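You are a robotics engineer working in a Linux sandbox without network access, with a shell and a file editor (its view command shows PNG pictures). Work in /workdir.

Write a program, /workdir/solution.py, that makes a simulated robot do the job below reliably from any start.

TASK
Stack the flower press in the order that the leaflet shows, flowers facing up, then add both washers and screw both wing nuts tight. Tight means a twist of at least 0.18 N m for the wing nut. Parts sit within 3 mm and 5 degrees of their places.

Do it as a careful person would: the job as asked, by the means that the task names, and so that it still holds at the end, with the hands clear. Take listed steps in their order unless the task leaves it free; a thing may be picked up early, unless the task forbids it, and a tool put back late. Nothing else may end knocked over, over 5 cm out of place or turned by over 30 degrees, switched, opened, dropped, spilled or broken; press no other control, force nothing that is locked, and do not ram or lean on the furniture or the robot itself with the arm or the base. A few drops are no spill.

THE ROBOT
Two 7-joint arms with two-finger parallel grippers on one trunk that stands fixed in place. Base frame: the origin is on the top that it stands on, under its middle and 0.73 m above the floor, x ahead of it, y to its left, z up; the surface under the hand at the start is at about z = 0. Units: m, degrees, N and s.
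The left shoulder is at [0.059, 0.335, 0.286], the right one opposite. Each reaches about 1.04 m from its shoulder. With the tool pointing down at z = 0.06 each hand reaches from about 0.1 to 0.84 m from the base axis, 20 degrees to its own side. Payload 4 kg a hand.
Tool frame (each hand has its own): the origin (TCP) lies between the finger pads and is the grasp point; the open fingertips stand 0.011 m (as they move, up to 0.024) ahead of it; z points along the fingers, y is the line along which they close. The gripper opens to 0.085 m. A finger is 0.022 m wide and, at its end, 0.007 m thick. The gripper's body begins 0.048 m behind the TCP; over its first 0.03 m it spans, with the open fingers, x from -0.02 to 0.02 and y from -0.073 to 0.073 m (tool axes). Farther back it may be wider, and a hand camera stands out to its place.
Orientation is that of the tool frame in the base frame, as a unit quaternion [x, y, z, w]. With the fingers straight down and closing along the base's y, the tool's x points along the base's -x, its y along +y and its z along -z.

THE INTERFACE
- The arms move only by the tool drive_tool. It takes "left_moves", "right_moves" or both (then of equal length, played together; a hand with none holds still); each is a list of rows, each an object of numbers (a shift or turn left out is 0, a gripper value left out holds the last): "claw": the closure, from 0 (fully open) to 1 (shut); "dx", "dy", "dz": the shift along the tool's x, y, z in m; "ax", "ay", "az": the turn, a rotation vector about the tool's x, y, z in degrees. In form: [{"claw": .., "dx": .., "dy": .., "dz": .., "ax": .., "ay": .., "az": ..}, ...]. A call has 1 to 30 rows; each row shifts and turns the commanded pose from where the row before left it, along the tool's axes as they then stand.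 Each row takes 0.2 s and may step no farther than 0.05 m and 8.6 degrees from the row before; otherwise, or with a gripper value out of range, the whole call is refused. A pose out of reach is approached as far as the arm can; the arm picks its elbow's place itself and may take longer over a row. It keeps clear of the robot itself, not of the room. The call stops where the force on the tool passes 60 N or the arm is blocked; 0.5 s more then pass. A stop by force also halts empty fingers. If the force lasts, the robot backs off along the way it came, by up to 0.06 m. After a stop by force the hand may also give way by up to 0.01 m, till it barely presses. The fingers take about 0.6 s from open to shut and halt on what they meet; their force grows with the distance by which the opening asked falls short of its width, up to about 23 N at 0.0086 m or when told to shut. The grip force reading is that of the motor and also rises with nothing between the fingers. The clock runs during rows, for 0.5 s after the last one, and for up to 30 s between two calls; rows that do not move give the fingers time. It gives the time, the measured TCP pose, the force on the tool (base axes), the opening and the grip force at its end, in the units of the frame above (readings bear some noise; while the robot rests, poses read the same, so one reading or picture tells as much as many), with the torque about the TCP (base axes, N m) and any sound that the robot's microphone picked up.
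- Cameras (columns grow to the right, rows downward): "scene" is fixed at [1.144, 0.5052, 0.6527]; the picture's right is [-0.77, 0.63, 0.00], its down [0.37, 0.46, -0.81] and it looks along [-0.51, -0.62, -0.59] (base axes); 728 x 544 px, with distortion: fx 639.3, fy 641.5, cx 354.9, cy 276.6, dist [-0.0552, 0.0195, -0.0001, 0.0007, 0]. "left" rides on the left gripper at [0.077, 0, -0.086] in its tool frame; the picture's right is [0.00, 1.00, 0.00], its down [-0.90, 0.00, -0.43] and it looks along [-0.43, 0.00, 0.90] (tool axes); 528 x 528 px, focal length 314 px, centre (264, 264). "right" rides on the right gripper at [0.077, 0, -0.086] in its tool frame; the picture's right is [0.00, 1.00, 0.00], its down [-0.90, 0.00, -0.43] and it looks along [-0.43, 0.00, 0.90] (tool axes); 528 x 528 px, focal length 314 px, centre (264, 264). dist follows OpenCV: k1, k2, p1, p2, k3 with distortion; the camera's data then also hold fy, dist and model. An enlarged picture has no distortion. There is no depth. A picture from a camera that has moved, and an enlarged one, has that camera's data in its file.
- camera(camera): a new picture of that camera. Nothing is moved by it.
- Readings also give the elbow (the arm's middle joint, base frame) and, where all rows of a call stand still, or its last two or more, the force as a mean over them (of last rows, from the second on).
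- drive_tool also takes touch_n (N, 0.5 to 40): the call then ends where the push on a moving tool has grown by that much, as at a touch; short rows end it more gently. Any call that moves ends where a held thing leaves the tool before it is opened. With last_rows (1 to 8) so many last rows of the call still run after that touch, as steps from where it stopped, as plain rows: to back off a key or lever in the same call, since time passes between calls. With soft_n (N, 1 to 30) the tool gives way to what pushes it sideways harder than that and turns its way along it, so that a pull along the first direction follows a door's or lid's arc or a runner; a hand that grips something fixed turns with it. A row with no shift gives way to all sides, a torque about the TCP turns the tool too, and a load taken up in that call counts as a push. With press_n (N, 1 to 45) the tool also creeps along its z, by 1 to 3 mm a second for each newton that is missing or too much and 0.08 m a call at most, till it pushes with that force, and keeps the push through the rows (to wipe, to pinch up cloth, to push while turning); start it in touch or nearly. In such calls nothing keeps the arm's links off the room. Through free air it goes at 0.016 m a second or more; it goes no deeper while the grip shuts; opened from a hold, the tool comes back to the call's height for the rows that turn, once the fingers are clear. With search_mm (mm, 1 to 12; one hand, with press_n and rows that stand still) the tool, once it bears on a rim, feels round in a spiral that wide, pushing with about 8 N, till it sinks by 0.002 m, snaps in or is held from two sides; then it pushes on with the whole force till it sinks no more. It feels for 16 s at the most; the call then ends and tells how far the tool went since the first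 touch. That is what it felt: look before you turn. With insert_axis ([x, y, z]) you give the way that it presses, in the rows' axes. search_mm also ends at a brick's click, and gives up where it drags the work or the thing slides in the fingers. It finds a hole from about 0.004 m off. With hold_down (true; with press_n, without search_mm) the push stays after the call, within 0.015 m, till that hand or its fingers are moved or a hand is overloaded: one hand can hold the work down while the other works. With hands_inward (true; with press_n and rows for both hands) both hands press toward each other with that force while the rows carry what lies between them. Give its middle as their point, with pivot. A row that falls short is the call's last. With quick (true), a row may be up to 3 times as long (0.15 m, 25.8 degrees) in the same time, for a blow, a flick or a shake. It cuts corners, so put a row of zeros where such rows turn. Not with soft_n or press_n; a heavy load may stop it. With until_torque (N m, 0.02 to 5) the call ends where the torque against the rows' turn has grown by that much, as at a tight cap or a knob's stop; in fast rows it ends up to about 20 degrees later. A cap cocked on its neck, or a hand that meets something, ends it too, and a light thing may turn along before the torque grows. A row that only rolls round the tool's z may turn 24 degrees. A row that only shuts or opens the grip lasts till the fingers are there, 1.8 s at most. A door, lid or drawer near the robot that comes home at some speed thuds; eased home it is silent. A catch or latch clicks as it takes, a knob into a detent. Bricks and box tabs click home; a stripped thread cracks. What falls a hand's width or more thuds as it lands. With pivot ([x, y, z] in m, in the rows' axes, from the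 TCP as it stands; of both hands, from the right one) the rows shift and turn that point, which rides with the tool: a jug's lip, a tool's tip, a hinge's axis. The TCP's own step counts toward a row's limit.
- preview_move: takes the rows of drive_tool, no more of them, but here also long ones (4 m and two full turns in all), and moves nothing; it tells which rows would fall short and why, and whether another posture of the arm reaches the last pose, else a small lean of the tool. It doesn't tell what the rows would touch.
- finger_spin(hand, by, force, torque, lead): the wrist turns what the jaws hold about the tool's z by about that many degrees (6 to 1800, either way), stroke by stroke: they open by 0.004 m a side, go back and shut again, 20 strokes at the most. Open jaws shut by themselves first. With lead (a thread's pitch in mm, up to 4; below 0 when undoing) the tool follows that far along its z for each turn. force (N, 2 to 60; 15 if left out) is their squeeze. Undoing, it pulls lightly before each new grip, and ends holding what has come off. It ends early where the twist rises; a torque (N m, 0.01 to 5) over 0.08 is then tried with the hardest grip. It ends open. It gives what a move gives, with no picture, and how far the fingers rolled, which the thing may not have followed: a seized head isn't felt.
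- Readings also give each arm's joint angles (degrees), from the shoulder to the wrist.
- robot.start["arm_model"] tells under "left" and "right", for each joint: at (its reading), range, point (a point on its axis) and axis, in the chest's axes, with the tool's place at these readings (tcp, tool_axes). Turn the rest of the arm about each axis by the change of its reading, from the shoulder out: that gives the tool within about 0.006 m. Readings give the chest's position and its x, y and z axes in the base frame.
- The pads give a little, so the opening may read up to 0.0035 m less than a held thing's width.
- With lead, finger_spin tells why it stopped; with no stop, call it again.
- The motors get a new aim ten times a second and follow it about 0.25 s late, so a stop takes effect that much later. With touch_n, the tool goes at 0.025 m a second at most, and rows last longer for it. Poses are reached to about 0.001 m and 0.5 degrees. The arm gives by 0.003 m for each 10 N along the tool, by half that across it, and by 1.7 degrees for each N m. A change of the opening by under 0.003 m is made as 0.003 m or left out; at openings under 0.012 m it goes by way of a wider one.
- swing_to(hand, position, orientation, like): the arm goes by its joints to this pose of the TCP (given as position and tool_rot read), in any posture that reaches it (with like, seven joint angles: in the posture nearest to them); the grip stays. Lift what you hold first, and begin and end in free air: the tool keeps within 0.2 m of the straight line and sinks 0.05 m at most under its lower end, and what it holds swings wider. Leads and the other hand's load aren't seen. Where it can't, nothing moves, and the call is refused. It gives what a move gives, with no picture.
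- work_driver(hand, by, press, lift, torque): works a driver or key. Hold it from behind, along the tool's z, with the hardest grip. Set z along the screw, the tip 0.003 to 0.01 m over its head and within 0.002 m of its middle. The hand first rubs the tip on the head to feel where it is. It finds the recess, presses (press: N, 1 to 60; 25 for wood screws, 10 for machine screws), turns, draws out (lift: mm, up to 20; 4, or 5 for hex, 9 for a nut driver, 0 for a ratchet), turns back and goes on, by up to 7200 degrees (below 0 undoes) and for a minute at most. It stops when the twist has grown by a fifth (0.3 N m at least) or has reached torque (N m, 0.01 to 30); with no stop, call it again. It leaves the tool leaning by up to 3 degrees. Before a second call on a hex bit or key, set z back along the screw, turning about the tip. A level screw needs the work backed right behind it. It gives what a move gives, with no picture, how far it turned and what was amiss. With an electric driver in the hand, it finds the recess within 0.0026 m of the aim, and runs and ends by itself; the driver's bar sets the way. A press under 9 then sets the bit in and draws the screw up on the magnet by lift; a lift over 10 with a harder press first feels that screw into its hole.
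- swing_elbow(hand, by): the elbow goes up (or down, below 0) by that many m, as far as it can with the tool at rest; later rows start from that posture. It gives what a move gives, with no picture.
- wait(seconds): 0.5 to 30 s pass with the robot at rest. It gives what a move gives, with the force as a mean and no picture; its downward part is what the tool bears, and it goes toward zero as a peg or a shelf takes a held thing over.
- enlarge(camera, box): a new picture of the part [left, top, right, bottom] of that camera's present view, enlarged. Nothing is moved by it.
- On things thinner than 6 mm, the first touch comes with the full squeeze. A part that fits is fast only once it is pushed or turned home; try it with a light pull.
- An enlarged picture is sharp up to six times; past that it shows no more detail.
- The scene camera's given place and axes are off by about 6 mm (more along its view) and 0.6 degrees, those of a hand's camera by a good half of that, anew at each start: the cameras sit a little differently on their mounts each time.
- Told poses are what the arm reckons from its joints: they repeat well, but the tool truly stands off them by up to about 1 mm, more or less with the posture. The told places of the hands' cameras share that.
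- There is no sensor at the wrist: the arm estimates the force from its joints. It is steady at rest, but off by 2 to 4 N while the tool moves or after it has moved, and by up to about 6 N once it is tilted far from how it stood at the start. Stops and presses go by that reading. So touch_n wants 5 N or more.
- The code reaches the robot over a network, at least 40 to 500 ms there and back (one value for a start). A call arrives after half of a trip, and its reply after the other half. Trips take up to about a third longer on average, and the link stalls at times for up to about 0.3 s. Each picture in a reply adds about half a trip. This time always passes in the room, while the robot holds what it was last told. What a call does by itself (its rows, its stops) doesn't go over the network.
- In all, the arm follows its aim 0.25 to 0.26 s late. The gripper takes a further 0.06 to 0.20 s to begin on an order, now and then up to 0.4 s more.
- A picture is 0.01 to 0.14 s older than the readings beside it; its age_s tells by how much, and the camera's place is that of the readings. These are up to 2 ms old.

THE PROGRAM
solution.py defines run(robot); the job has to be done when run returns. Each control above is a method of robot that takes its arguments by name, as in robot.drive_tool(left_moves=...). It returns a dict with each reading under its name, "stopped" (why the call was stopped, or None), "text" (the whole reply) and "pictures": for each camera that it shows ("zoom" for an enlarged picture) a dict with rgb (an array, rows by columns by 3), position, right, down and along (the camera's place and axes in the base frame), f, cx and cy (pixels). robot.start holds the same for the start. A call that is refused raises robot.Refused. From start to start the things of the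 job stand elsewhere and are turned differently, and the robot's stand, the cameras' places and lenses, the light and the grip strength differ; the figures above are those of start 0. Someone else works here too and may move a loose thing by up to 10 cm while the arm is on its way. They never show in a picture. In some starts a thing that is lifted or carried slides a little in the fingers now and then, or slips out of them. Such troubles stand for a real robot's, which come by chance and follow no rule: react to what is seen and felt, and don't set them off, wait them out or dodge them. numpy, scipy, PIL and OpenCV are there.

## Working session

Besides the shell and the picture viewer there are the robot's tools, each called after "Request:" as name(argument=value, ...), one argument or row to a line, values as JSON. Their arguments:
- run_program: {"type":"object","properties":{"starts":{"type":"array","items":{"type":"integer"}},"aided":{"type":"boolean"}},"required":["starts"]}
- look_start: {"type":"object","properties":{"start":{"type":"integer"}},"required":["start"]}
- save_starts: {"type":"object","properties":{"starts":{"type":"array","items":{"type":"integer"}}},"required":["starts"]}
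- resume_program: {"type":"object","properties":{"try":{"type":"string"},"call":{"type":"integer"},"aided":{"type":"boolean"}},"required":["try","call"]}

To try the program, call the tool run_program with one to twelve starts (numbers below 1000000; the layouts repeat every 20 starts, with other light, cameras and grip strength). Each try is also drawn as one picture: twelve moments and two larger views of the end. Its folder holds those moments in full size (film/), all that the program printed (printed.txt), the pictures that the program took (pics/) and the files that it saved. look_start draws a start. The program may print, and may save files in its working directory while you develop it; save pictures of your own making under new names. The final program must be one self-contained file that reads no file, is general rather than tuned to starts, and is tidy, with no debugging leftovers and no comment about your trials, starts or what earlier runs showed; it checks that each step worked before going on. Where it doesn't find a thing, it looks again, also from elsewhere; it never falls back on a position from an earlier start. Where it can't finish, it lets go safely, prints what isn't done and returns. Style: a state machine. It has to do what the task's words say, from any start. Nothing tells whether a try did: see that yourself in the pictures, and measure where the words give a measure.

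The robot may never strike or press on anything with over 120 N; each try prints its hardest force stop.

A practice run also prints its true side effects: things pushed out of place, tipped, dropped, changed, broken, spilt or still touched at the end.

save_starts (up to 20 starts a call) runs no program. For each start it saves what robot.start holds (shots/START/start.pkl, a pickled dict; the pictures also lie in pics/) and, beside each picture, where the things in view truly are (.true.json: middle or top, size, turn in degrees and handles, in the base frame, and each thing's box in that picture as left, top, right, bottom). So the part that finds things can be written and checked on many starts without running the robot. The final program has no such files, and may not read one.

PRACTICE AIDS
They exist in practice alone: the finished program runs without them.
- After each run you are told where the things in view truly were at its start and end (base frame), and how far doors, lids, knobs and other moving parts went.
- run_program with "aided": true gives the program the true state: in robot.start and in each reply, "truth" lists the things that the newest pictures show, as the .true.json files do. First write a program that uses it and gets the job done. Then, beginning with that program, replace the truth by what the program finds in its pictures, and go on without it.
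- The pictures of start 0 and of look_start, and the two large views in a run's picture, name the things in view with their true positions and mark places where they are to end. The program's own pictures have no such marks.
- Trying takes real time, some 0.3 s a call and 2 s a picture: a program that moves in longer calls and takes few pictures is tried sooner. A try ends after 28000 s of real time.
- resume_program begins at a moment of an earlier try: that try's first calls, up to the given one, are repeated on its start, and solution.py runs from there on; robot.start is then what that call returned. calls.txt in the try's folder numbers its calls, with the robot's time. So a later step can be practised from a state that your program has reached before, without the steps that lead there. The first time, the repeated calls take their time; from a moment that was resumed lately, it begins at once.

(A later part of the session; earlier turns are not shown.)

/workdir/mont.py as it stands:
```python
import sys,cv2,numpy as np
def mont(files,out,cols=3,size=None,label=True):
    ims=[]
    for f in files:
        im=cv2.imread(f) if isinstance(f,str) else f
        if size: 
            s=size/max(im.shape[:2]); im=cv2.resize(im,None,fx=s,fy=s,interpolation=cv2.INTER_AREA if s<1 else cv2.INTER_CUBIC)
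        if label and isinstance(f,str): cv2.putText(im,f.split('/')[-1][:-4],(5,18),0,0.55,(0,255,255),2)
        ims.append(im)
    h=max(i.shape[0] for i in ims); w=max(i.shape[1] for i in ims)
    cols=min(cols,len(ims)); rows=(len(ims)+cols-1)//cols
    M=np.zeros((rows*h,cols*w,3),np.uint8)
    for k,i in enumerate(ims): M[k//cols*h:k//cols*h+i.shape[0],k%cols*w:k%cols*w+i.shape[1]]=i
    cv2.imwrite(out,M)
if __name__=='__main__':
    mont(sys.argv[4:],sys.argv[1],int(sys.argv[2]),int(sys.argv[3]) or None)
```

```bash
cd /workdir && cat dev/p5_job.py; cat dev/e4.py dev/dbg.py dev/lib.py
```

```text
# ---------------------------------------------------------------- the job

LEANS = (0, 10, -10, 20, -18, 28, 36, 44)
PLATE_OPENING = 0.070
NUT_OPENING = 0.046
WING_SPAN = 0.0338
WING_TIP = 0.012


@dataclass
class Load:
    """A part in a hand: its frame in the tool frame, and where it was taken from."""
    kind: str
    arm: Arm
    frame: np.ndarray
    origin: np.ndarray


def pose_for(in_hand, goal):
    """The pose that brings a frame which rides with the tool as near as can be to a goal frame."""
    azimuth, lean = pose_of(goal @ invert(in_hand))[3:]
    return pose_with(in_hand[:3, 3], goal[:3, 3], azimuth, lean)


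def plate_grip(plate, azimuth, lean):
    """The pose in which the fingertips take a plate by the middle of its long edges."""
    thickness = THICKNESS[plate.kind]
    corner = 0.009 * abs(np.sin(np.radians(lean)))
    z = max(plate.centre[2] - min(thickness + 0.0045, 0.0095), BOARD_Z + 0.0025 + corner)
    return pose_with((0, 0, fingertip_reach(PLATE_SIZE[1])), at_height(plate.centre, z), azimuth, lean)


class Job:
    """The state machine. Each state is a method that does one step and gives the next state."""

    def __init__(self, robot):
        self.robot = robot
        self.room = Room()
        self.arms = [Arm(robot, side, self.room) for side in ("left", "right")]
        self.order, self.stacked = None, []
        self.plates, self.washers, self.nuts = [], [], []
        self.vacated = []
        self.load = None
        self.washed, self.nutted = [], []

    # -- helpers

    @property
    def stack_top(self):
        return BOARD_Z + sum(THICKNESS[kind] for kind in ["base", *self.stacked])

    def on_press(self, z, turn=0.0):
        """A level frame over the middle of the press."""
        return self.room.press @ level_frame(UP * (z - BOARD_Z), turn)

    def call_on(self, arm):
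        for other in self.arms:
            if other is not arm:
                other.park()

    def press_viewpoints(self, azimuth, lean, asides=(0.07, -0.07), depths=(0.10, 0.085)):
        """Poses from which the camera sees both bolts past the fingers and what they hold."""
        centre = self.on_press(BOLT_TOP_Z)[:3, 3]
        poses = np.array([pose_with((0.045 - 0.001 * min(lean, 0), aside, depth), centre, azimuth, lean)
                          for aside in asides for depth in depths])
        poses[:, 2] = np.maximum(poses[:, 2], CARRY_Z)
        return poses

    def sight_bolts(self, arm, view):
        """Sightings (view, end, place) of both bolt tops; looks around if the press is not where it was."""
        def guesses():
            yield self.room.press
            patch = Patch(view, self.on_press(self.stack_top), (0.4, 0.4), 0.0015)
            found = find_rectangles(patch, warmth, PLATE_SIZE, 0.3, 0.4, 5)
            for _, centre, yaw in sorted(found, key=lambda f: gap(f[1], self.room.press[:3, 3])):
                known = bearing(self.room.press[:3, 0])
                yield level_frame(centre, known + wrap(yaw - known, 180))

        for press in guesses():
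            sightings = []
            for end in (1, -1):
                guess = bolt_top(press, end)
                zoom = arm.look_closely(view, guess, 0.016) if view.sees(guess)[0] else None
                place = None if zoom is None else find_bolt(zoom, guess, 0.010)
                if place is None:
                    break
                sightings.append((zoom, end, place))
            if len(sightings) == 2 and abs(gap(sightings[0][2], sightings[1][2]) - 2 * HOLE_X) < 0.008:
                self.room.press = press_between([place for _, _, place in sightings])
                return sightings
        raise Setback("the bolts are not in sight")

    def calibrate(self, arm):
        """Find where the hand's camera sits by looking at the bolts from several sides."""
        self.call_on(arm)
        sightings, views = [], []
        first = arm.pose[3]
        for turn in (0, 90, 180, 270):
            depths = (0.11,) if turn % 180 == 0 else (0.065,)
            poses = np.vstack([self.press_viewpoints(first + turn + slack, lean, (0.0,), depths)
                               for slack in (0, 25, -25) for lean in LEANS])
            merit = np.minimum(arm.ease(poses), 0.6) - np.abs(poses[:, 4]) / 100
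            if arm.ease(poses[merit.argmax()])[0] > 0:
                views.append(poses[merit.argmax()])
        for pose in sorted(views, key=lambda p: abs(wrap(arm.posture(p)[0][6] - 170, 720))):
            arm.travel(pose)
            sightings += [(zoom, end, zoom.project(place)) for zoom, end, place in self.sight_bolts(arm, arm.look())]
        if len(sightings) < 4:
            raise Setback(f"the {arm.side} hand cannot see the press from enough sides")
        mount, press, miss = fit_mount(sightings, self.room.press)
        note('calibrated', arm.side, mount[:3, 3] * 1000, np.degrees(cv2.Rodrigues(mount[:3, :3])[0].ravel()), miss * 1000, len(sightings), press[:2, 3], bearing(press[:3, 0]))
        if miss > 0.001:
            raise Setback("the sightings of the bolts do not agree")
        arm.mount, self.room.press = mount, press

    def plan_plate(self, plate, goals):
        """The best (merit, arm, grip pose) for bringing a plate to one of the goals (frame, cost)."""
        best = (-np.inf, None, None)
        for arm, side, lean in itertools.product(self.arms, (0, 180), LEANS):
            grip = plate_grip(plate, plate.yaw + side, lean)
            taking = arm.ease([grip, raised(grip, CARRY_Z)], PLATE_OPENING).min()
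            for goal, cost in goals if taking > 0 else ():
                laid = pose_for(invert(tool_frame(grip)) @ plate.frame, goal)
                ease = min(taking, arm.ease([moved(laid, 0.004 * UP), raised(laid, CARRY_Z)], PLATE_OPENING).min(),
                           arm.ease(self.press_viewpoints(*laid[3:])).max() + 0.1)
                merit = min(ease, 0.7) - abs(lean) / 60 - 0.1 * (lean < 0) - cost - 0.05 * arm.parked
                if ease > 0 and merit > best[0]:
                    best = (merit, arm, grip)
        return best

    def stack_goals(self, kind):
        top = self.stack_top + THICKNESS[kind]
        same_way = kind == "spacer" or not any(k in FLOWERS for k in self.stacked)
        return [(self.on_press(top), 0.0), (self.on_press(top, 180.0), 0.0 if same_way else 2.0)]

    def resting_goals(self, kind):
        """Free places on the rails from which a plate can be brought to the press."""
        goals = []
        for place in self.vacated:
            plate = Plate(kind, place @ level_frame(THICKNESS[kind] * UP, 0.0))
            if not any(plate.overlaps(other, 0.02) for other in self.plates):
                merit = self.plan_plate(plate, self.stack_goals(kind))[0]
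                if np.isfinite(merit):
                    goals += [(plate.frame @ level_frame(0 * UP, turn), 0.7 - merit) for turn in (0.0, 180.0)]
        return goals

    def fit_plate(self, arm, view, frame, spread, close):
        frame, support = fit_outline([view], plate_outline(False), frame, spread, (0.007, 0.004, 0.002))
        holes = [hole for hole in apply(frame, [(HOLE_X, 0, 0), (-HOLE_X, 0, 0)]) if close and view.sees(hole)[0]]
        views = [view] + [arm.look_closely(view, hole, 0.012) for hole in holes]
        frame, support = fit_outline(views, plate_outline(True), frame, spread, (0.002, 0.001))
        show(views, plate_outline(True)[0], frame, support)
        return frame, share(support)

    # -- states

    def take_plate(self):
        kind = self.order[len(self.stacked)]
        plans = [(*self.plan_plate(p, self.stack_goals(kind)), p) for p in self.plates if p.kind == kind]
        _, arm, grip, plate = max(plans, key=lambda plan: plan[0])
        then = self.thread_plate
        if arm is None:
            then = self.lay_aside
            plans = [(*self.plan_plate(p, self.resting_goals(kind)), p) for p in self.plates if p.kind == kind]
            _, arm, grip, plate = max(plans, key=lambda plan: plan[0])
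        if arm is None:
            raise Setback(f"the {kind} is out of reach")
        if arm.mount is None:
            self.calibrate(arm)
        self.call_on(arm)
        note('take', kind, arm.side, grip)
        arm.open_to(PLATE_OPENING)
        arm.travel(raised(grip, CARRY_Z))
        view = arm.look()
        frame, support = self.fit_plate(arm, view, plate.frame, (0.005, 0.005, 0.0005, 0.005, 0.005, 0.05), False)
        note('plate', (frame[:3, 3] - plate.centre) * 1000, bearing(frame[:3, 0]) - plate.yaw, support)
        plate.frame = frame
        grip = plate_grip(plate, grip[3] + wrap(plate.yaw - grip[3], 180), grip[4])
        arm.move(moved(grip, 0.02 * UP))
        if not arm.move(grip, touch_n=6):
            raise Setback("the fingers met something")
        arm.open_to(0.0)
        rep(arm, 'gripped')
        if abs(arm.opening - PLATE_SIZE[1] + 0.0015) > 0.003:
            raise Setback("missed")
        self.vacated.append(level_frame(at_height(plate.centre, RAIL_Z), plate.yaw))
        self.plates = [p for p in self.plates if p is not plate]
        self.load = Load(kind, arm, invert(arm.frame) @ plate.frame, plate.frame)
        arm.move(moved(grip, 0.01 * UP), stride=0.005)
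        return then

    def lay_aside(self):
        load, arm = self.load, self.load.arm
        options = [(pose_for(load.frame, goal), goal, cost) for goal, cost in self.resting_goals(load.kind)]
        laid, goal, _ = max(options, key=lambda o: min(arm.ease([o[0], raised(o[0], CARRY_Z)], PLATE_OPENING).min(), 0.7) - o[2])
        arm.travel(raised(laid, CARRY_Z))
        arm.move(moved(laid, 0.012 * UP))
        arm.move(moved(laid, -0.002 * UP), touch_n=5)
        rep(arm, 'aside')
        self.load = None
        arm.open_to(PLATE_OPENING)
        arm.move(raised(laid, CARRY_Z))
        self.plates.append(Plate(load.kind, goal))
        return self.take_plate

    def thread_plate(self):
        load, arm = self.load, self.load.arm
        thickness = THICKNESS[load.kind]
        options = []
        for goal, cost in self.stack_goals(load.kind):
            laid = pose_for(load.frame, goal)
            poses = self.press_viewpoints(*laid[3:])
            ease = arm.ease(poses)
            least = min(ease.max() + 0.1, arm.ease([moved(laid, 0.004 * UP), raised(laid, CARRY_Z)], PLATE_OPENING).min())
            options.append((min(least, 0.7) - cost - 10 * (least < -0.1), poses[ease.argmax()], goal))
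        _, viewpoint, goal = max(options, key=lambda o: o[0])
        turn = 0.0 if goal[:3, 0] @ self.room.press[:3, 0] > 0 else 180.0
        arm.travel(viewpoint)
        view = arm.look()
        before = self.room.press
        self.sight_bolts(arm, view)
        note('press', (self.room.press - before)[:2, 3] * 1000, bearing(self.room.press[:3, 0]) - bearing(before[:3, 0]))
        frame, support = self.fit_plate(arm, view, view.tool @ load.frame, (0.005, 0.002, 0.003, 0.02, 0.1, 0.03), True)
        slid = invert(load.frame) @ invert(view.tool) @ frame
        note('in hand', slid[:3, 3] * 1000, np.degrees(cv2.Rodrigues(slid[:3, :3])[0].ravel()), support)
        load.frame = invert(view.tool) @ frame
        above = pose_for(load.frame, self.on_press(BOLT_TOP_Z + thickness + 0.002, turn))
        aim = arm.close_in(above)
        arm.move(moved(aim, -0.007 * UP), stride=0.003)
        rep(arm, 'entered')
        view = arm.look()
        frame, support = self.fit_plate(arm, view, view.tool @ load.frame, (0.005, 0.002, 0.003, 0.02, 0.1, 0.03), False)
        slid = invert(load.frame) @ invert(view.tool) @ frame
        note('entered', slid[:3, 3] * 1000, np.degrees(cv2.Rodrigues(slid[:3, :3])[0].ravel()), support)
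        tips = apply(tool_frame(above), box_corners((-0.009, 0.009), [0], [fingertip_reach(PLATE_SIZE[1])]))[:, 2].min()
        depth = min(tips, BOLT_TOP_Z + 0.002) - self.stack_top - 0.001
        arm.move(moved(above, -depth * UP), touch_n=6)
        rep(arm, 'down')
        self.load = None
        arm.open_to(PLATE_OPENING)
        arm.move(raised(above, CARRY_Z + 0.015))
        view = arm.look()
        self.stacked.append(load.kind)
        goal = self.on_press(self.stack_top, turn)
        frame, support = self.fit_plate(arm, view, goal, (0.003, 0.003, 0.005, 0.03, 0.05, 0.03), False)
        slid = invert(goal) @ frame
        note('laid', slid[:3, 3] * 1000, np.degrees(cv2.Rodrigues(slid[:3, :3])[0].ravel()), support)
        if load.kind != "spacer" and sum(k in FLOWERS for k in self.stacked) == 1:
            self.room.press = self.on_press(BOARD_Z, turn)
        return self.take_plate if len(self.stacked) < len(self.order) else self.take_washer

    # -- washers

    def choose(self, options):
        """The (arm, poses, ...) whose poses the arm takes best; options are (cost, opening, arm, poses, ...)."""
        def merit(option):
            cost, opening, arm, poses = option[:4]
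            ease = arm.ease(poses, opening).min()
            return min(ease, 0.7) - cost - 0.05 * arm.parked - 0.1 * (arm.mount is None) - 10 * (ease < 0)

        best = max(options, key=merit, default=None)
        if best is None or merit(best) < -5:
            raise Setback("no arm can get there")
        return best[2:]

    def over_bolt(self, end, point_in_tool, azimuth, lean):
        """The pose that holds a point of the tool on a bolt's top, and the one from which both are seen."""
        top = bolt_top(self.room.press, end)
        return [pose_with(point_in_tool, top, azimuth, lean), moved(pose_with(point_in_tool + (0.028, 0, 0), top, azimuth, lean), 0.02 * UP)]

    def take_washer(self):
        place = at_height(self.washers[0], RAIL_Z + WASHER_THICKNESS)
        tip = np.array([0, 0, fingertip_reach(0.018)])
        end = -1 if 1 in self.washed else 1
        along = bearing(self.room.board[:3, 1])
        options = []
        for arm, azimuth, lean in itertools.product(self.arms, (along, along + 180), (0, 10, -10, 20)):
            grip = pose_with(tip, at_height(place, RAIL_Z - 0.0035), azimuth, lean)
            if any(arm.ease(self.over_bolt(end, tip, a, lean)).min() > 0.1 for a in range(0, 360, 30)):
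                options.append((abs(lean) / 60, 0.036, arm, [grip, raised(grip, CARRY_Z)]))
        arm, (grip, hover) = self.choose(options)
        if arm.mount is None:
            self.calibrate(arm)
        self.call_on(arm)
        arm.open_to(0.036)
        arm.travel(moved(hover, -0.03 * heading(hover[3])))
        view = arm.look()
        zoom = arm.look_closely(view, place, 0.025)
        found, score = seek(zoom, WASHER_OUTLINE, place, 0.012, 0.00015)
        note('washer', (found - place) * 1000, score)
        grip = moved(grip, found - place)
        arm.move(moved(grip, 0.02 * UP))
        aim = arm.close_in(moved(grip, 0.007 * UP), (0.0,))
        if not arm.move(moved(aim, -0.007 * UP), touch_n=6):
            raise Setback("the fingers met something")
        arm.open_to(0.0)
        rep(arm, 'gripped')
< truncated lines 299-325 >
....0015) * UP, *viewpoint[3:])
        aim = arm.close_in(above, (0.008, 0.004, 0.0))
        zoom = arm.look_closely(view, apply(view.tool, load.frame[:3, 3]), 0.014)
        arm.move(moved(aim, -0.0055 * UP), touch_n=5)
        rep(arm, 'entered')
        zoom = arm.look_closely(view, apply(view.tool, load.frame[:3, 3]), 0.014)
        frame, support = self.fit_washer(zoom, load.frame)
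        slid = invert(load.frame) @ frame
        note('entered', slid[:3, 3] * 1000, np.degrees(cv2.Rodrigues(slid[:3, :3])[0].ravel()), support)
        self.load = None
        arm.open_to(0.036)
        arm.move(raised(viewpoint, CARRY_Z))
        view = arm.look()
        zoom = arm.look_closely(view, top, 0.02)
        found, score = seek(zoom, WASHER_OUTLINE, at_height(top, self.stack_top + WASHER_THICKNESS), 0.005, 0.00015)
        note('washer laid', (found - top) * 1000, score)
        self.washed.append(end)
        return self.take_washer if len(self.washed) < 2 else self.take_nut

    # -- wing nuts

    def sight_nut(self, arm, view, guess):
        found = find_nuts(view, level_frame(at_height(guess, BOARD_Z), 0.0), (0.1, 0.1))
        if not found:
            raise Setback("the nut is not where it was")
        nut = found[0][1]
        zoom = arm.look_closely(view, apply(nut, WING_TIP * UP), 0.024)
        nut = find_nuts(zoom, level_frame(at_height(apply(nut, 0.009 * UP), BOARD_Z), 0.0), (0.04, 0.04), 0.0006)[0][1]
        lying = tilt_of(nut) > 45
        nut, support = fit_nut(zoom, nut, (0.003, 0.0003, 0.003, 0.03, 0.15, 0.15) if lying else (0.003, 0.003, 0.0003, 0.01, 0.01, 0.15))
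        note('nut', apply(nut, 0.009 * UP), bearing(nut[:3, 0]), tilt_of(nut), nut[2, 0], support)
        return nut

    def lying_grip(self, nut, lean):
        place = apply(nut, WING_TIP * UP)
        pose = pose_with((-0.003, 0, fingertip_reach(WING_SPAN) - 0.005), place, bearing(nut[:3, 2]), lean)
        lowest = apply(tool_frame(pose), box_corners((-0.009, 0.009), [0], [fingertip_reach(WING_SPAN)]))[:, 2].min()
        return moved(pose, (BOARD_Z + 0.0005 - lowest) * UP)

    def standing_places(self):
        spots = [apply(self.room.board, (u, v, 0)) for u in (-0.19, -0.135, -0.09, 0.09, 0.135, 0.19) for v in (-0.11, -0.06, -0.01, 0.13)]
        return [s for s in spots if gap(s, self.room.press[:3, 3]) > 0.125]

    def take_nut(self):
        nut = self.nuts[0]
        options = []
        for arm, lean in itertools.product(self.arms, (-8, 0, 8)):
            grip = self.lying_grip(nut, lean)
            options.append(((lean + 8) / 40, NUT_OPENING, arm, [grip, raised(grip, CARRY_Z)]))
        arm, (grip, hover) = self.choose(options)
        if arm.mount is None:
            self.calibrate(arm)
        self.call_on(arm)
        arm.open_to(NUT_OPENING)
        arm.travel(hover)
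        nut = self.sight_nut(arm, arm.look(), nut[:3, 3])
        grip = self.lying_grip(nut, grip[4])
        aim = arm.close_in(moved(grip, 0.016 * UP), (0.0,))
        arm.move(moved(aim, -0.02 * UP), touch_n=5)
        rep(arm, 'touched')
        note('vs grip', (arm.pose - grip)[:3] * 1000)
        arm.move(raised(aim, arm.pose[2] + 0.0025))
        rep(arm, 'backed')
        arm.open_to(0.0)
        rep(arm, 'gripped')
        self.nuts.pop(0)
        self.load = Load("nut", arm, invert(arm.frame) @ nut, nut)
        arm.move(moved(grip, 0.01 * UP), stride=0.005)
        return self.stand_nut

    def stand_nut(self):
        load, arm = self.load, self.load.arm
        arm.move(raised(pose_of(arm.aim), CARRY_Z))
        view = arm.look()
        zoom = arm.look_closely(view, apply(view.tool @ load.frame, 0.009 * UP), 0.022)
        frame, support = fit_nut(zoom, zoom.tool @ load.frame, (0.002, 0.002, 0.002, 0.2, 0.1, 0.1))
        slid = invert(load.frame) @ invert(zoom.tool) @ frame
        note('in hand', slid[:3, 3] * 1000, np.degrees(cv2.Rodrigues(slid[:3, :3])[0].ravel()), support)
        load.frame = invert(zoom.tool) @ frame
        options = []
        for spot, azimuth, lean in itertools.product(self.standing_places(), range(0, 360, 30), (52, 58)):
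            pose = pose_with(apply(load.frame, WING_TIP * UP), spot, azimuth, lean)
            pose[2] += BOARD_Z - apply(tool_frame(pose) @ load.frame, nut_bodies()[0])[:, 2].min()
            options.append(((58 - lean) / 20 + gap(spot, arm.pose) / 5, NUT_OPENING, arm, [pose, raised(pose, CARRY_Z)], spot))
        _, (pose, hover), spot = self.choose(options)
        note('stand at', pose, tilt_of(tool_frame(pose) @ load.frame))
        arm.travel(hover)
        arm.move(moved(pose, 0.008 * UP))
        arm.move(moved(pose, -0.004 * UP), touch_n=5)
        rep(arm, 'set down')
        note('vs plan', (arm.pose - pose)[:3] * 1000)
        arm.look_closely(view, apply(view.tool @ load.frame, 0.009 * UP), 0.022)
        self.load = None
        arm.open_to(NUT_OPENING + 0.005)
        arm.look_closely(view, apply(view.tool @ load.frame, 0.009 * UP), 0.03)
        arm.move(hover)
        self.standing = level_frame(spot, pose[3] + 90)
        return self.lift_nut

    def standing_grip(self, nut, turn):
        return pose_with((0, 0, fingertip_reach(WING_SPAN) - 0.008), apply(nut, WING_TIP * UP), bearing(nut[:3, 0]) + turn)

    def lift_nut(self):
        nut = self.standing
        end = -1 if 1 in self.nutted else 1
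        options = []
        for arm, turn in itertools.product(self.arms, (90, -90)):
            grip = self.standing_grip(nut, turn)
            if self.screwing_azimuth(arm, end)[1] > 0:
                options.append((0.0, NUT_OPENING, arm, [grip, raised(grip, CARRY_Z)]))
        arm, (grip, hover) = self.choose(options)
        if arm.mount is None:
            self.calibrate(arm)
        self.call_on(arm)
        arm.open_to(NUT_OPENING)
        arm.travel(hover)
        nut = self.sight_nut(arm, arm.look(), nut[:3, 3])
        if tilt_of(nut) > 45:
            raise Setback("the nut did not stay up")
        grip = self.standing_grip(nut, 90 if heading(bearing(nut[:3, 0]) + 90) @ heading(grip[3]) > 0 else -90)
        arm.close_in(grip, (0.02, 0.008, 0.0))
        arm.open_to(0.0)
        rep(arm, 'gripped')
        self.load = Load("nut", arm, invert(arm.frame) @ nut, nut)
        arm.move(moved(grip, 0.01 * UP), stride=0.005)
        return self.start_nut

    def screwing_azimuth(self, arm, end):
        """Where a stroke of half a turn begins best on a bolt, and how easily the arm takes it."""
        top = bolt_top(self.room.press, end)
        ease = arm.ease(np.array([(*at_height(top, BOLT_TOP_Z + 0.02), azimuth, 0.0) for azimuth in range(0, 360, 10)]), NUT_OPENING)
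        strokes = np.minimum(np.min([np.roll(ease, k) for k in range(-1, 21)], axis=0), 2.0)
        return 10.0 * strokes.argmax(), strokes.max()

    def start_nut(self):
        load, arm = self.load, self.load.arm
        end = -1 if 1 in self.nutted else 1
        azimuth = self.screwing_azimuth(arm, end)[0]
        viewpoint = self.over_bolt(end, load.frame[:3, 3], azimuth, 0.0)[1]
        arm.travel(raised(viewpoint, max(viewpoint[2], CARRY_Z)))
        view = arm.look()
        guess = bolt_top(self.room.press, end)
        top = find_bolt(arm.look_closely(view, guess, 0.014), guess, 0.009)
        zoom = arm.look_closely(view, apply(view.tool @ load.frame, 0.007 * UP), 0.018)
        frame, support = fit_nut(zoom, zoom.tool @ load.frame, (0.001, 0.002, 0.002, 0.1, 0.03, 0.05))
        slid = invert(load.frame) @ invert(zoom.tool) @ frame
        note('in hand', slid[:3, 3] * 1000, np.degrees(cv2.Rodrigues(slid[:3, :3])[0].ravel()), support, (top - guess) * 1000)
        load.frame = invert(zoom.tool) @ frame
        note('nut in tool', load.frame[:3, 3] * 1000, load.frame[:3, 2])
        self.top, self.view = top, view
        self.above = pose_with(load.frame[:3, 3], top + 0.0015 * UP, azimuth)
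        self.aim = arm.close_in(self.above, (0.008, 0.004, 0.0))
        return None
def run(robot):
    robot=Counted(robot); job=Job(robot)
    for a in job.arms: a.park(True)
    r=robot.camera(camera='scene'); sv=View(r['pictures']['scene']); job.room.board=b=find_board(sv)
    truth_survey(job,r['truth']); job.room.leaflet=find_leaflet(sv,b); T=job.nuts; job.nuts=[]
    Z=[View(robot.enlarge(camera='scene',box=box_around(sv,apply(b,box_corners((-s*0.09,s*0.39),(-0.17,0.17),[0])),0.01))['pictures']['zoom']) for s in (1,-1)]
    robot.enlarge(camera='scene',box=box_around(sv,apply(leaflet_sheet(job.room.leaflet),box_corners((-0.21,0.21),(-0.152,0.152),[0])),0.015))
    for c,yaw in T:
        n=max([n for z in Z for n in find_nuts(z,level_frame(at_height(c,BOARD_Z),0),(0.08,0.08))],key=lambda n:n[0])[1]
        n[:2,3]+=(c-apply(n,0.009*UP))[:2]; job.nuts.append(n)
    state=job.take_plate
    while state:
        print('STATE',state.__name__,'call',robot.n,flush=True); dump(job,'job%d.pkl'%robot.n)
        state=state()
    print('END call',robot.n); dump(job,'job%d.pkl'%robot.n)
# dev only
import pickle,time
np.set_printoptions(precision=4,suppress=True,linewidth=200)
def swivel(a):
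    fr=a.frame; w=fr[:3,3]-a.lengths[2]*fr[:3,2]; line=unit(w-a.shoulder); top=unit(UP-line[2]*line); e=np.array(a.read('elbow'))-a.shoulder
    return np.degrees(np.arctan2(e@(a.outward*np.cross(top,line)),e@top))
def rep(a,tag=''):
    p=a.pose; q=np.array(a.read('joint angles')); sw=swivel(a)
    print(tag,a.side[0],'t',a.reading['clock'],'p',p[:3],p[3:].round(1),'err',((a.frame-a.aim)[:3,3]*1000).round(1),'F',a.read('ft_force'),'T',a.read('torque'),'w',a.opening,a.read('grip_force'),'sw %.0f'%sw,'q',q.round(),(a.reading['stopped'] or '')[:90],flush=True)
def note(*a): print('  ',*[np.round(x,3) if isinstance(x,(float,np.ndarray)) else x for x in a],flush=True)
_n=[0]
def show(views,pts,frame,support=None):
    _n[0]+=1; ims=[]
    for v in views:
        im=np.clip(v.rgb*(0.6+0.4*v.clear[...,None]),0,255).astype(np.uint8)[:,:,::-1].copy()
        for i,u in enumerate(v.project(apply(frame,pts))):
            s=1 if support is None else support[i]
            if abs(u).max()<5000: cv2.circle(im,(int((u[0]-.5)*16),int((u[1]-.5)*16)),16,(0,255,0) if s==1 else (0,0,255) if s==0 else (255,0,0),-1,cv2.LINE_AA,4)
        ims.append(im)
    cv2.imwrite('fit%03d.jpg'%_n[0],np.hstack(ims))
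def truth_survey(job,truth):
    job.plates=[]
    for t in truth:
        n=t['name']; c=np.array(t['centre'])
        if 'leaflet' in n: job.room.leaflet=level_frame(at_height(c,0)+0.0965*heading(t['yaw']-90),t['yaw'])
        elif n=='press base': job.room.press=level_frame(at_height(c,BOARD_Z),t['yaw'])
        elif n=='washer': job.washers.append(c)
        elif n=='wing nut': job.nuts.append((c,t['yaw']))
        else:
            k='spacer' if 'spacer' in n else 'lid' if 'lid' in n else n.split()[0]
            job.plates.append(Plate(k,level_frame(at_height(c,t['foot_top_z'][0]+THICKNESS[k]),t['yaw'])))
    job.order=['spacer','fern','spacer','poppy','spacer','marigold','spacer','lavender','spacer','lid']
def dump(job,name):
    r=job.robot; job.robot=None
    for a in job.arms: a.robot=None
    st={k:v for k,v in job.__dict__.items() if k not in('arms','room','load','view')}
    st['load']=None if job.load is None else (job.load.kind,job.arms.index(job.load.arm),job.load.frame,job.load.origin)
    arms=[{k:v for k,v in a.__dict__.items() if k!='room'} for a in job.arms]
    for a in arms: a['reading']={k:v for k,v in a['reading'].items() if k!='pictures'}
    st['plates']=[p.__dict__ for p in job.plates]
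    pickle.dump((st,arms,job.room.__dict__),open(name,'wb'))
    job.robot=r
    for a in job.arms: a.robot=r
def restore(robot,name):
    st,arms,room=pickle.load(open(name,'rb'))
    job=Job.__new__(Job); job.__dict__.update(st); job.robot=robot; job.room=Room(); job.room.__dict__.update(room)
    job.plates=[Plate(**p) for p in st['plates']]; job.arms=[]
    for d in arms:
        a=Arm.__new__(Arm); a.__dict__.update(d); a.robot=robot; a.room=job.room; job.arms.append(a)
    if st['load']: k,i,f,o=st['load']; job.load=Load(k,job.arms[i],f,o)
    return job

class Counted:
    def __init__(s,r): s.r=r; s.n=0; s.start=r.start; s.Refused=r.Refused
    def __getattr__(s,k):
        f=getattr(s.r,k)
        def g(**kw): s.n+=1; s.last=f(**kw); return s.last
        return g
import json,sys,glob,pickle,time,os
_d='/workdir/dev'
for _f in sorted(glob.glob(_d+'/p[0-9]*.py')): exec(compile(open(_f).read(),_f,'exec'))
np.set_printoptions(precision=4,suppress=True,linewidth=170)
sys.path.insert(0,_d+'/..')
from mont import mont
def load(f):
    d=json.load(open(f[:-4]+'.json')); d={k:(np.array(v) if isinstance(v,list) else v) for k,v in d.items()}
    d['rgb']=cv2.imread(f)[:,:,::-1].copy(); return d
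def bgr(a): return np.clip(a,0,255).astype(np.uint8)[:,:,::-1].copy()
def draw(im,view,pts,col=(0,255,0),r=1):
    for u in view.project(np.asarray(pts)): 
        if abs(u).max()<5000: cv2.circle(im,(int((u[0]-.5)*16),int((u[1]-.5)*16)),r*16,col,-1,cv2.LINE_AA,4)
def things(i):
    th={}
    for c in ['scene','left','right']:
        for x in json.load(open(f'shots/{i}/pics/000_{c}.true.json'))['things']: th[(x['name'],tuple(x.get('centre',[0])))]=x
    return list(th.values())
STARTS=sorted(int(f.split('/')[1]) for f in glob.glob('shots/*/start.pkl'))
exec(open(_d+'/dbg.py').read())
def layout(i):
    """offline Job for layout i, from the saved truth"""
    i=33 if i==13 else i
    class R: start=pickle.load(open(f'shots/{i}/start.pkl','rb'))
    job=Job(R); T=things(i)
    for k in STARTS:
        if k%20==i%20 and k!=i: T=T+[t for t in things(k) if not any(t['name']==u['name'] and gap(t.get('centre',[9,9]),u.get('centre',[0,0]))<0.01 for u in T)]
    truth_survey(job,[t for t in T if any(w in t['name'] for w in ('press','spacer','blotter','washer','nut')) and 'centre' in t])
    v=View(R.start['pictures']['scene']); job.room.board=find_board(v)
    if job.room.leaflet is None: job.room.leaflet=find_leaflet(v,job.room.board)
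    return job
def terms(self,poses,opening=FULL_OPENING):
    import inspect
    poses = np.atleast_2d(poses)
    joints, elbow, wrist = self.posture(poses)
    slack = np.minimum(joints - self.limits[:, 0], self.limits[:, 1] - joints) - JOINT_MARGIN
    spheres = hand_spheres(opening)
    hand = poses[:, None, :3] + np.einsum("nij,kj->nki", tool_axes(poses[:, 3], poses[:, 4]), spheres[:, :3])
    links = np.stack([a + t * (b - a) for a, b in ((self.shoulder, elbow), (elbow, wrist)) for t in np.linspace(0.25, 1, 6)], axis=1)
    for k in range(len(poses)):
        w=(self.room.to_work(hand[k])-spheres[:,3])[2:]
        print('   ',self.side[0],poses[k].round(3),'q',joints[k].round(),'slack %.0f'%slack[k].min(),'span %.3f'%np.linalg.norm(wrist[k]-self.shoulder),'work %.3f(%d)'%(w.min(),w.argmin()+2),'leaf %.3f'%(self.room.to_leaflet(hand[k])-spheres[:,3]).min(),'links %.3f'%np.minimum(self.room.to_work(links[k]),self.room.to_leaflet(links[k])).min(),'ease %.2f'%self.ease(poses[k],opening)[0])
```

```bash
cd /workdir && sed -n 292,330p dev/p5_job.py; ls runs; ls runs/009_start1 runs/009_start1/pics | head -150; tail -60 runs/009_start1/printed.txt; tail -50 runs/009_start1/calls.txt
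```

```text
        grip = moved(grip, found - place)
        arm.move(moved(grip, 0.02 * UP))
        aim = arm.close_in(moved(grip, 0.007 * UP), (0.0,))
        if not arm.move(moved(aim, -0.007 * UP), touch_n=6):
            raise Setback("the fingers met something")
        arm.open_to(0.0)
        rep(arm, 'gripped')
        self.washers.pop(0)
        self.load = Load("washer", arm, invert(arm.frame) @ level_frame(found, grip[3]), found)
        arm.move(moved(grip, 0.01 * UP), stride=0.005)
        return self.thread_washer

    def fit_washer(self, zoom, in_hand):
        frame, support = fit_outline([zoom], WASHER_OUTLINE, zoom.tool @ in_hand, (0.002, 0.001, 0.002, 0.05, 0.1, 1e-4),
                                     (0.003, 0.0015, 0.0007))
        show([zoom], WASHER_OUTLINE[0], frame, support)
        return invert(zoom.tool) @ frame, share(support)

    def thread_washer(self):
        load, arm = self.load, self.load.arm
        end = -1 if 1 in self.washed else 1
        azimuth, lean = arm.pose[3:]
        _, (_, viewpoint) = self.choose([(abs(turn) / 1000, 0.018, arm, self.over_bolt(end, load.frame[:3, 3], azimuth + turn, lean))
                                         for turn in range(-180, 180, 15)])
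        arm.travel(raised(viewpoint, max(viewpoint[2], CARRY_Z)))
        view = arm.look()
        guess = bolt_top(self.room.press, end)
        zoom = arm.look_closely(view, [guess, apply(view.tool, load.frame[:3, 3])], 0.014)
        top = find_bolt(zoom, guess, 0.009)
        frame, support = self.fit_washer(zoom, load.frame)
        slid = invert(load.frame) @ frame
        note('in hand', slid[:3, 3] * 1000, np.degrees(cv2.Rodrigues(slid[:3, :3])[0].ravel()), support, (top - guess) * 1000)
        load.frame = frame
        above = pose_with(frame[:3, 3], top + (WASHER_THICKNESS + 0.0015) * UP, *viewpoint[3:])
        aim = arm.close_in(above, (0.008, 0.004, 0.0))
        zoom = arm.look_closely(view, apply(view.tool, load.frame[:3, 3]), 0.014)
        arm.move(moved(aim, -0.0055 * UP), touch_n=5)
        rep(arm, 'entered')
        zoom = arm.look_closely(view, apply(view.tool, load.frame[:3, 3]), 0.014)
002_start0
003_start0
005_start0
006_start0
006_start1
007_start1
008_start1
009_start1
009_start10
009_start8
runs/009_start1:
calls.txt
film
film.png
fit001.jpg
fit002.jpg
fit003.jpg
fit004.jpg
fit005.jpg
fit006.jpg
fit007.jpg
fit008.jpg
fit009.jpg
fit010.jpg
fit011.jpg
fit012.jpg
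fit013.jpg
fit014.jpg
fit015.jpg
fit016.jpg
fit017.jpg
fit018.jpg
fit019.jpg
fit020.jpg
fit021.jpg
fit022.jpg
fit023.jpg
fit024.jpg
fit025.jpg
fit026.jpg
fit027.jpg
fit028.jpg
fit029.jpg
fit030.jpg
fit031.jpg
fit032.jpg
fit033.jpg
fit034.jpg
fit035.jpg
fit036.jpg
fit037.jpg
fit038.jpg
fit039.jpg
fit040.jpg
fit041.jpg
fit042.jpg
fit043.jpg
fit044.jpg
fit045.jpg
fit046.jpg
fit047.jpg
job101.pkl
job116.pkl
job142.pkl
job157.pkl
job165.pkl
job181.pkl
job190.pkl
job207.pkl
job215.pkl
job230.pkl
job238.pkl
job244.pkl
job252.pkl
job269.pkl
job276.pkl
job293.pkl
job304.pkl
job31.pkl
job318.pkl
job331.pkl
job345.pkl
job355.pkl
job47.pkl
job54.pkl
job71.pkl
job78.pkl
job8.pkl
job94.pkl
pics
printed.txt
solution.py

runs/009_start1/pics:
000_left.json
000_left.png
000_right.json
000_right.png
000_scene.json
000_scene.png
007_scene.json
007_scene.png
008_zoom.json
008_zoom.png
009_zoom.json
009_zoom.png
010_zoom.json
010_zoom.png
013_right.json
013_right.png
014_zoom.json
014_zoom.png
015_zoom.json
015_zoom.png
017_right.json
017_right.png
018_zoom.json
018_zoom.png
020_zoom.json
020_zoom.png
022_right.json
022_right.png
023_zoom.json
023_zoom.png
024_zoom.json
024_zoom.png
027_right.json
027_right.png
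028_zoom.json
028_zoom.png
029_zoom.json
029_zoom.png
034_right.json
034_right.png
043_right.json
043_right.png
044_zoom.json
044_zoom.png
045_zoom.json
045_zoom.png
046_zoom.json
046_zoom.png
053_right.json
053_right.png
058_right.json
058_right.png
062_right.json
062_right.png
071_right.json
071_right.png
072_zoom.json
072_zoom.png
073_zoom.json
073_zoom.png
074_zoom.json
074_zoom.png
082_right.json
082_right.png
087_right.json
087_right.png
   close_in 0.004 [-1.038  0.586 -0.132] [0.041 0.097]
   close_in 0.0 [ 0.862  0.386 -0.032] [0.041 0.097]
   close_in 0.0 [-0.838 -0.314  0.068] [ 0.042 -0.052]
   close_in 0.0 [0.262 0.786 0.268] [0.085 0.097]
entered r t 412.7 p [0.5464 0.0533 0.09  ] [135.2   0.7] err [ 0.   0.6 -0.9] F [0.4, -1.1, -0.6] T [0.02, 0.13, 0.07] w 0.0547 22.8 sw 38 q [ 20.  60. -43.  62.  38.  71.  76.] 
   entered [ 0.03  -0.018  0.262] [-0.347 -0.512 -0.124] 1.0
down r t 414.7 p [0.5478 0.0536 0.0729] [135.2   0.7] err [ 0.6  0.3 -1. ] F [-1.3, -2.2, -0.3] T [0.2, -0.13, -0.12] w 0.0547 23.1 sw 38 q [ 21.  62. -42.  62.  38.  69.  76.] 
   laid [ 0.866 -0.715 -0.935] [ 0.367  0.385 -0.123] 0.931
STATE take_washer call 293
   washer [-0.075 -0.286  0.   ] 1.09
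   close_in 0.0 [-0.238 -0.551  0.475] [0.276 0.132]
   close_in 0.0 [-0.138 -0.551  0.775] [-0.339  0.133]
   close_in 0.0 [-0.238  0.249 -0.525] [ 0.119 -0.278]
gripped r t 430.2 p [ 0.683  -0.0035  0.0347] [45.9 10.2] err [ 0.2  0.6 -1.2] F [-0.9, -2.6, 0.5] T [0.3, -0.15, -0.11] w 0.0179 23.3 sw 23 q [ 17.  65. -24.  54.  22.  55.   8.] 
STATE thread_washer call 304
   in hand [-0.338 -0.028  1.03 ] [-0.124 -0.396  0.   ] 1.0 [ 0.27  -0.202  0.   ]
   close_in 0.008 [ 0.085 -0.843  1.16 ] [-0.109  0.109]
   close_in 0.004 [ 0.185 -0.043  0.06 ] [0.006 0.15 ]
   close_in 0.0 [ 0.085 -0.343 -0.14 ] [-0.004  0.105]
entered r t 440.3 p [0.4986 0.0962 0.0922] [45.9 10.3] err [0. 0. 0.] F [-0.9, -4.1, 1.4] T [0.37, -0.15, 0.11] w 0.0179 23.2 sw 18 q [ 31.  48. -23.  79.  24.  47. -15.] stopped in row 1 (right hand): the force on the tool changed by as much as was asked; the 
   entered [0.045 0.012 0.138] [0.253 4.428 0.   ] 0.95
   washer laid [-0.239  0.459 -8.4  ] 0.946
STATE take_washer call 318
swung r t 453.6 p [ 0.3816 -0.6231  0.37  ] [-49.8  -0.3] err [ 0.  -0.4  0. ] F [0.8, -2.5, 0.3] T [0.23, 0.15, -0.07] w 0.0361 0.1 sw 15 q [-64.  20. -33.  74.  11.  90. -17.] 
   washer [-0.307  0.153  0.   ] 1.163
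   close_in 0.0 [ 2.093  1.853 -1.265] [ 0.205 -0.089]
   close_in 0.0 [ 1.093 -0.247 -0.165] [ 0.205 -0.089]
   close_in 0.0 [ 0.293  0.453 -0.265] [ 0.205 -0.089]
gripped l t 469.4 p [0.4945 0.1905 0.0357] [-134.2    0.1] err [-2.7 -1.9  1.6] F [1.8, 1.6, -0.4] T [-0.18, 0.43, 0.09] w 0.0179 22.2 sw 31 q [ -8.  49. -41. 103.  45.  45.  78.] 
STATE thread_washer call 331
   in hand [0.227 0.694 0.945] [ 0.322  0.032 -0.   ] 1.0 [-0.082  0.416  0.   ]
   close_in 0.008 [ 3.208  1.537 -2.244] [ 0.512 -0.272]
   close_in 0.004 [0.508 0.737 0.256] [ 0.    -0.272]
   close_in 0.0 [-0.092  0.437 -0.444] [-0.    0.39]
entered l t 479.8 p [0.5944 0.0061 0.0892] [-134.2   -0.3] err [-2.7 -2.2  1. ] F [1.5, 0.2, 0.6] T [0.06, 0.42, 0.12] w 0.0179 23.3 sw 38 q [ 14.  61. -42.  60.  38.  72.  82.] 
   entered [ 0.523 -0.     0.727] [-0.129 -0.605  0.   ] 0.867
   washer laid [ 0.047 -0.656 -8.4  ] 0.926
STATE take_nut call 345
   nut [ 0.579 -0.121  0.015] 119.992 89.882 0.309 0.981
   close_in 0.0 [-0.074 -0.234 -0.456] [-0.157  0.21 ]
touched r t 498.4 p [ 0.5864 -0.1174  0.0307] [30.2 -8.2] err [0. 0. 0.] F [0.2, -0.7, -0.7] T [0.13, 0.14, -0.12] w 0.046 0.1 sw 40 q [  4.  65. -44.  66.  41.  72. -17.] stopped in row 1 (right hand): the force on the tool changed by as much as was asked; the 
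   vs grip [-0.226 -0.466 -1.544]
backed r t 499.4 p [ 0.5869 -0.1167  0.0331] [29.6 -7.7] err [ 0.3  0.2 -0.1] F [0.8, -0.9, -0.4] T [-0.15, 0.05, -0.1] w 0.046 0.1 sw 40 q [  4.  64. -44.  67.  41.  72. -18.] 
gripped r t 500.7 p [ 0.5891 -0.1176  0.038 ] [29.6 -7.5] err [ 2.5 -0.7  4.8] F [0.7, -5.2, 6.0] T [0.33, -0.06, -0.13] w 0.0129 22.9 sw 40 q [  4.  64. -44.  67.  41.  72. -18.] 
STATE stand_nut call 355
   in hand [-2.113 -0.878  1.369] [ 2.734 -3.781  0.84 ] 0.0
   stand at [ 0.654 -0.053  0.038 90.    58.   ] 28.259
Traceback (most recent call last):
  File "solution.py", line 1479, in run
    state=state()
  File "solution.py", line 1341, in stand_nut
    arm.travel(hover)
    ~~~~~~~~~~^^^^^^^
  File "solution.py", line 866, in travel
    raise Setback(f"the {self.side} arm fell short")
<run_path>.Setback: the right arm fell short
310 437.5 s drive_tool
311 438.5 s drive_tool
312 438.8 s enlarge
313 440.3 s drive_tool
314 440.5 s enlarge
315 441.9 s drive_tool
316 443.1 s drive_tool
317 443.4 s camera
318 443.9 s enlarge
319 449.6 s drive_tool
320 453.6 s swing_to
321 455.7 s drive_tool
322 461.6 s drive_tool
323 461.9 s camera
324 462.4 s enlarge
325 463.7 s drive_tool
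326 464.7 s drive_tool
327 465.8 s drive_tool
328 466.8 s drive_tool
329 467.9 s drive_tool
330 469.4 s drive_tool
331 470.8 s drive_tool
332 472.1 s drive_tool
333 474.1 s drive_tool
334 474.4 s camera
335 474.9 s enlarge
336 476.2 s drive_tool
337 477.3 s drive_tool
338 478.3 s drive_tool
339 478.6 s enlarge
340 479.8 s drive_tool
341 480.2 s enlarge
342 481.7 s drive_tool
343 482.7 s drive_tool
344 483.1 s camera
345 483.6 s enlarge
346 487.7 s drive_tool
347 488.9 s drive_tool
348 493.1 s drive_tool
349 493.5 s camera
350 494.2 s enlarge
351 496.4 s drive_tool
352 498.4 s drive_tool
353 499.4 s drive_tool
354 500.7 s drive_tool
355 502.0 s drive_tool
356 503.2 s drive_tool
357 503.5 s camera
358 504.0 s enlarge
359 507.6 s drive_tool
```

```bash
cd /workdir && ls runs/009_start1/pics | tail -12; python mont.py v/a.png 2 700 runs/009_start1/pics/349_right.png runs/009_start1/pics/350_zoom.png runs/009_start1/pics/357_right.png runs/009_start1/pics/358_zoom.png
```

```text
388_left.json
388_left.png
389_zoom.json
389_zoom.png
394_right.json
394_right.png
395_zoom.json
395_zoom.png
402_right.json
402_right.png
403_zoom.json
403_zoom.png[ WARN:0@0.007] global loadsave.cpp:275 findDecoder imread_('runs/009_start1/pics/349_right.png'): can't open/read file: check file path/integrity
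Traceback (most recent call last):
  File "/workdir/mont.py", line 16, in <module>
    mont(sys.argv[4:],sys.argv[1],int(sys.argv[2]),int(sys.argv[3]) or None)
    ~~~~^^^^^^^^^^^^^^^^^^^^^^^^^^^^^^^^^^^^^^^^^^^^^^^^^^^^^^^^^^^^^^^^^^^^
  File "/workdir/mont.py", line 7, in mont
    s=size/max(im.shape[:2]); im=cv2.resize(im,None,fx=s,fy=s,interpolation=cv2.INTER_AREA if s<1 else cv2.INTER_CUBIC)
               ^^^^^^^^
AttributeError: 'NoneType' object has no attribute 'shape'
```

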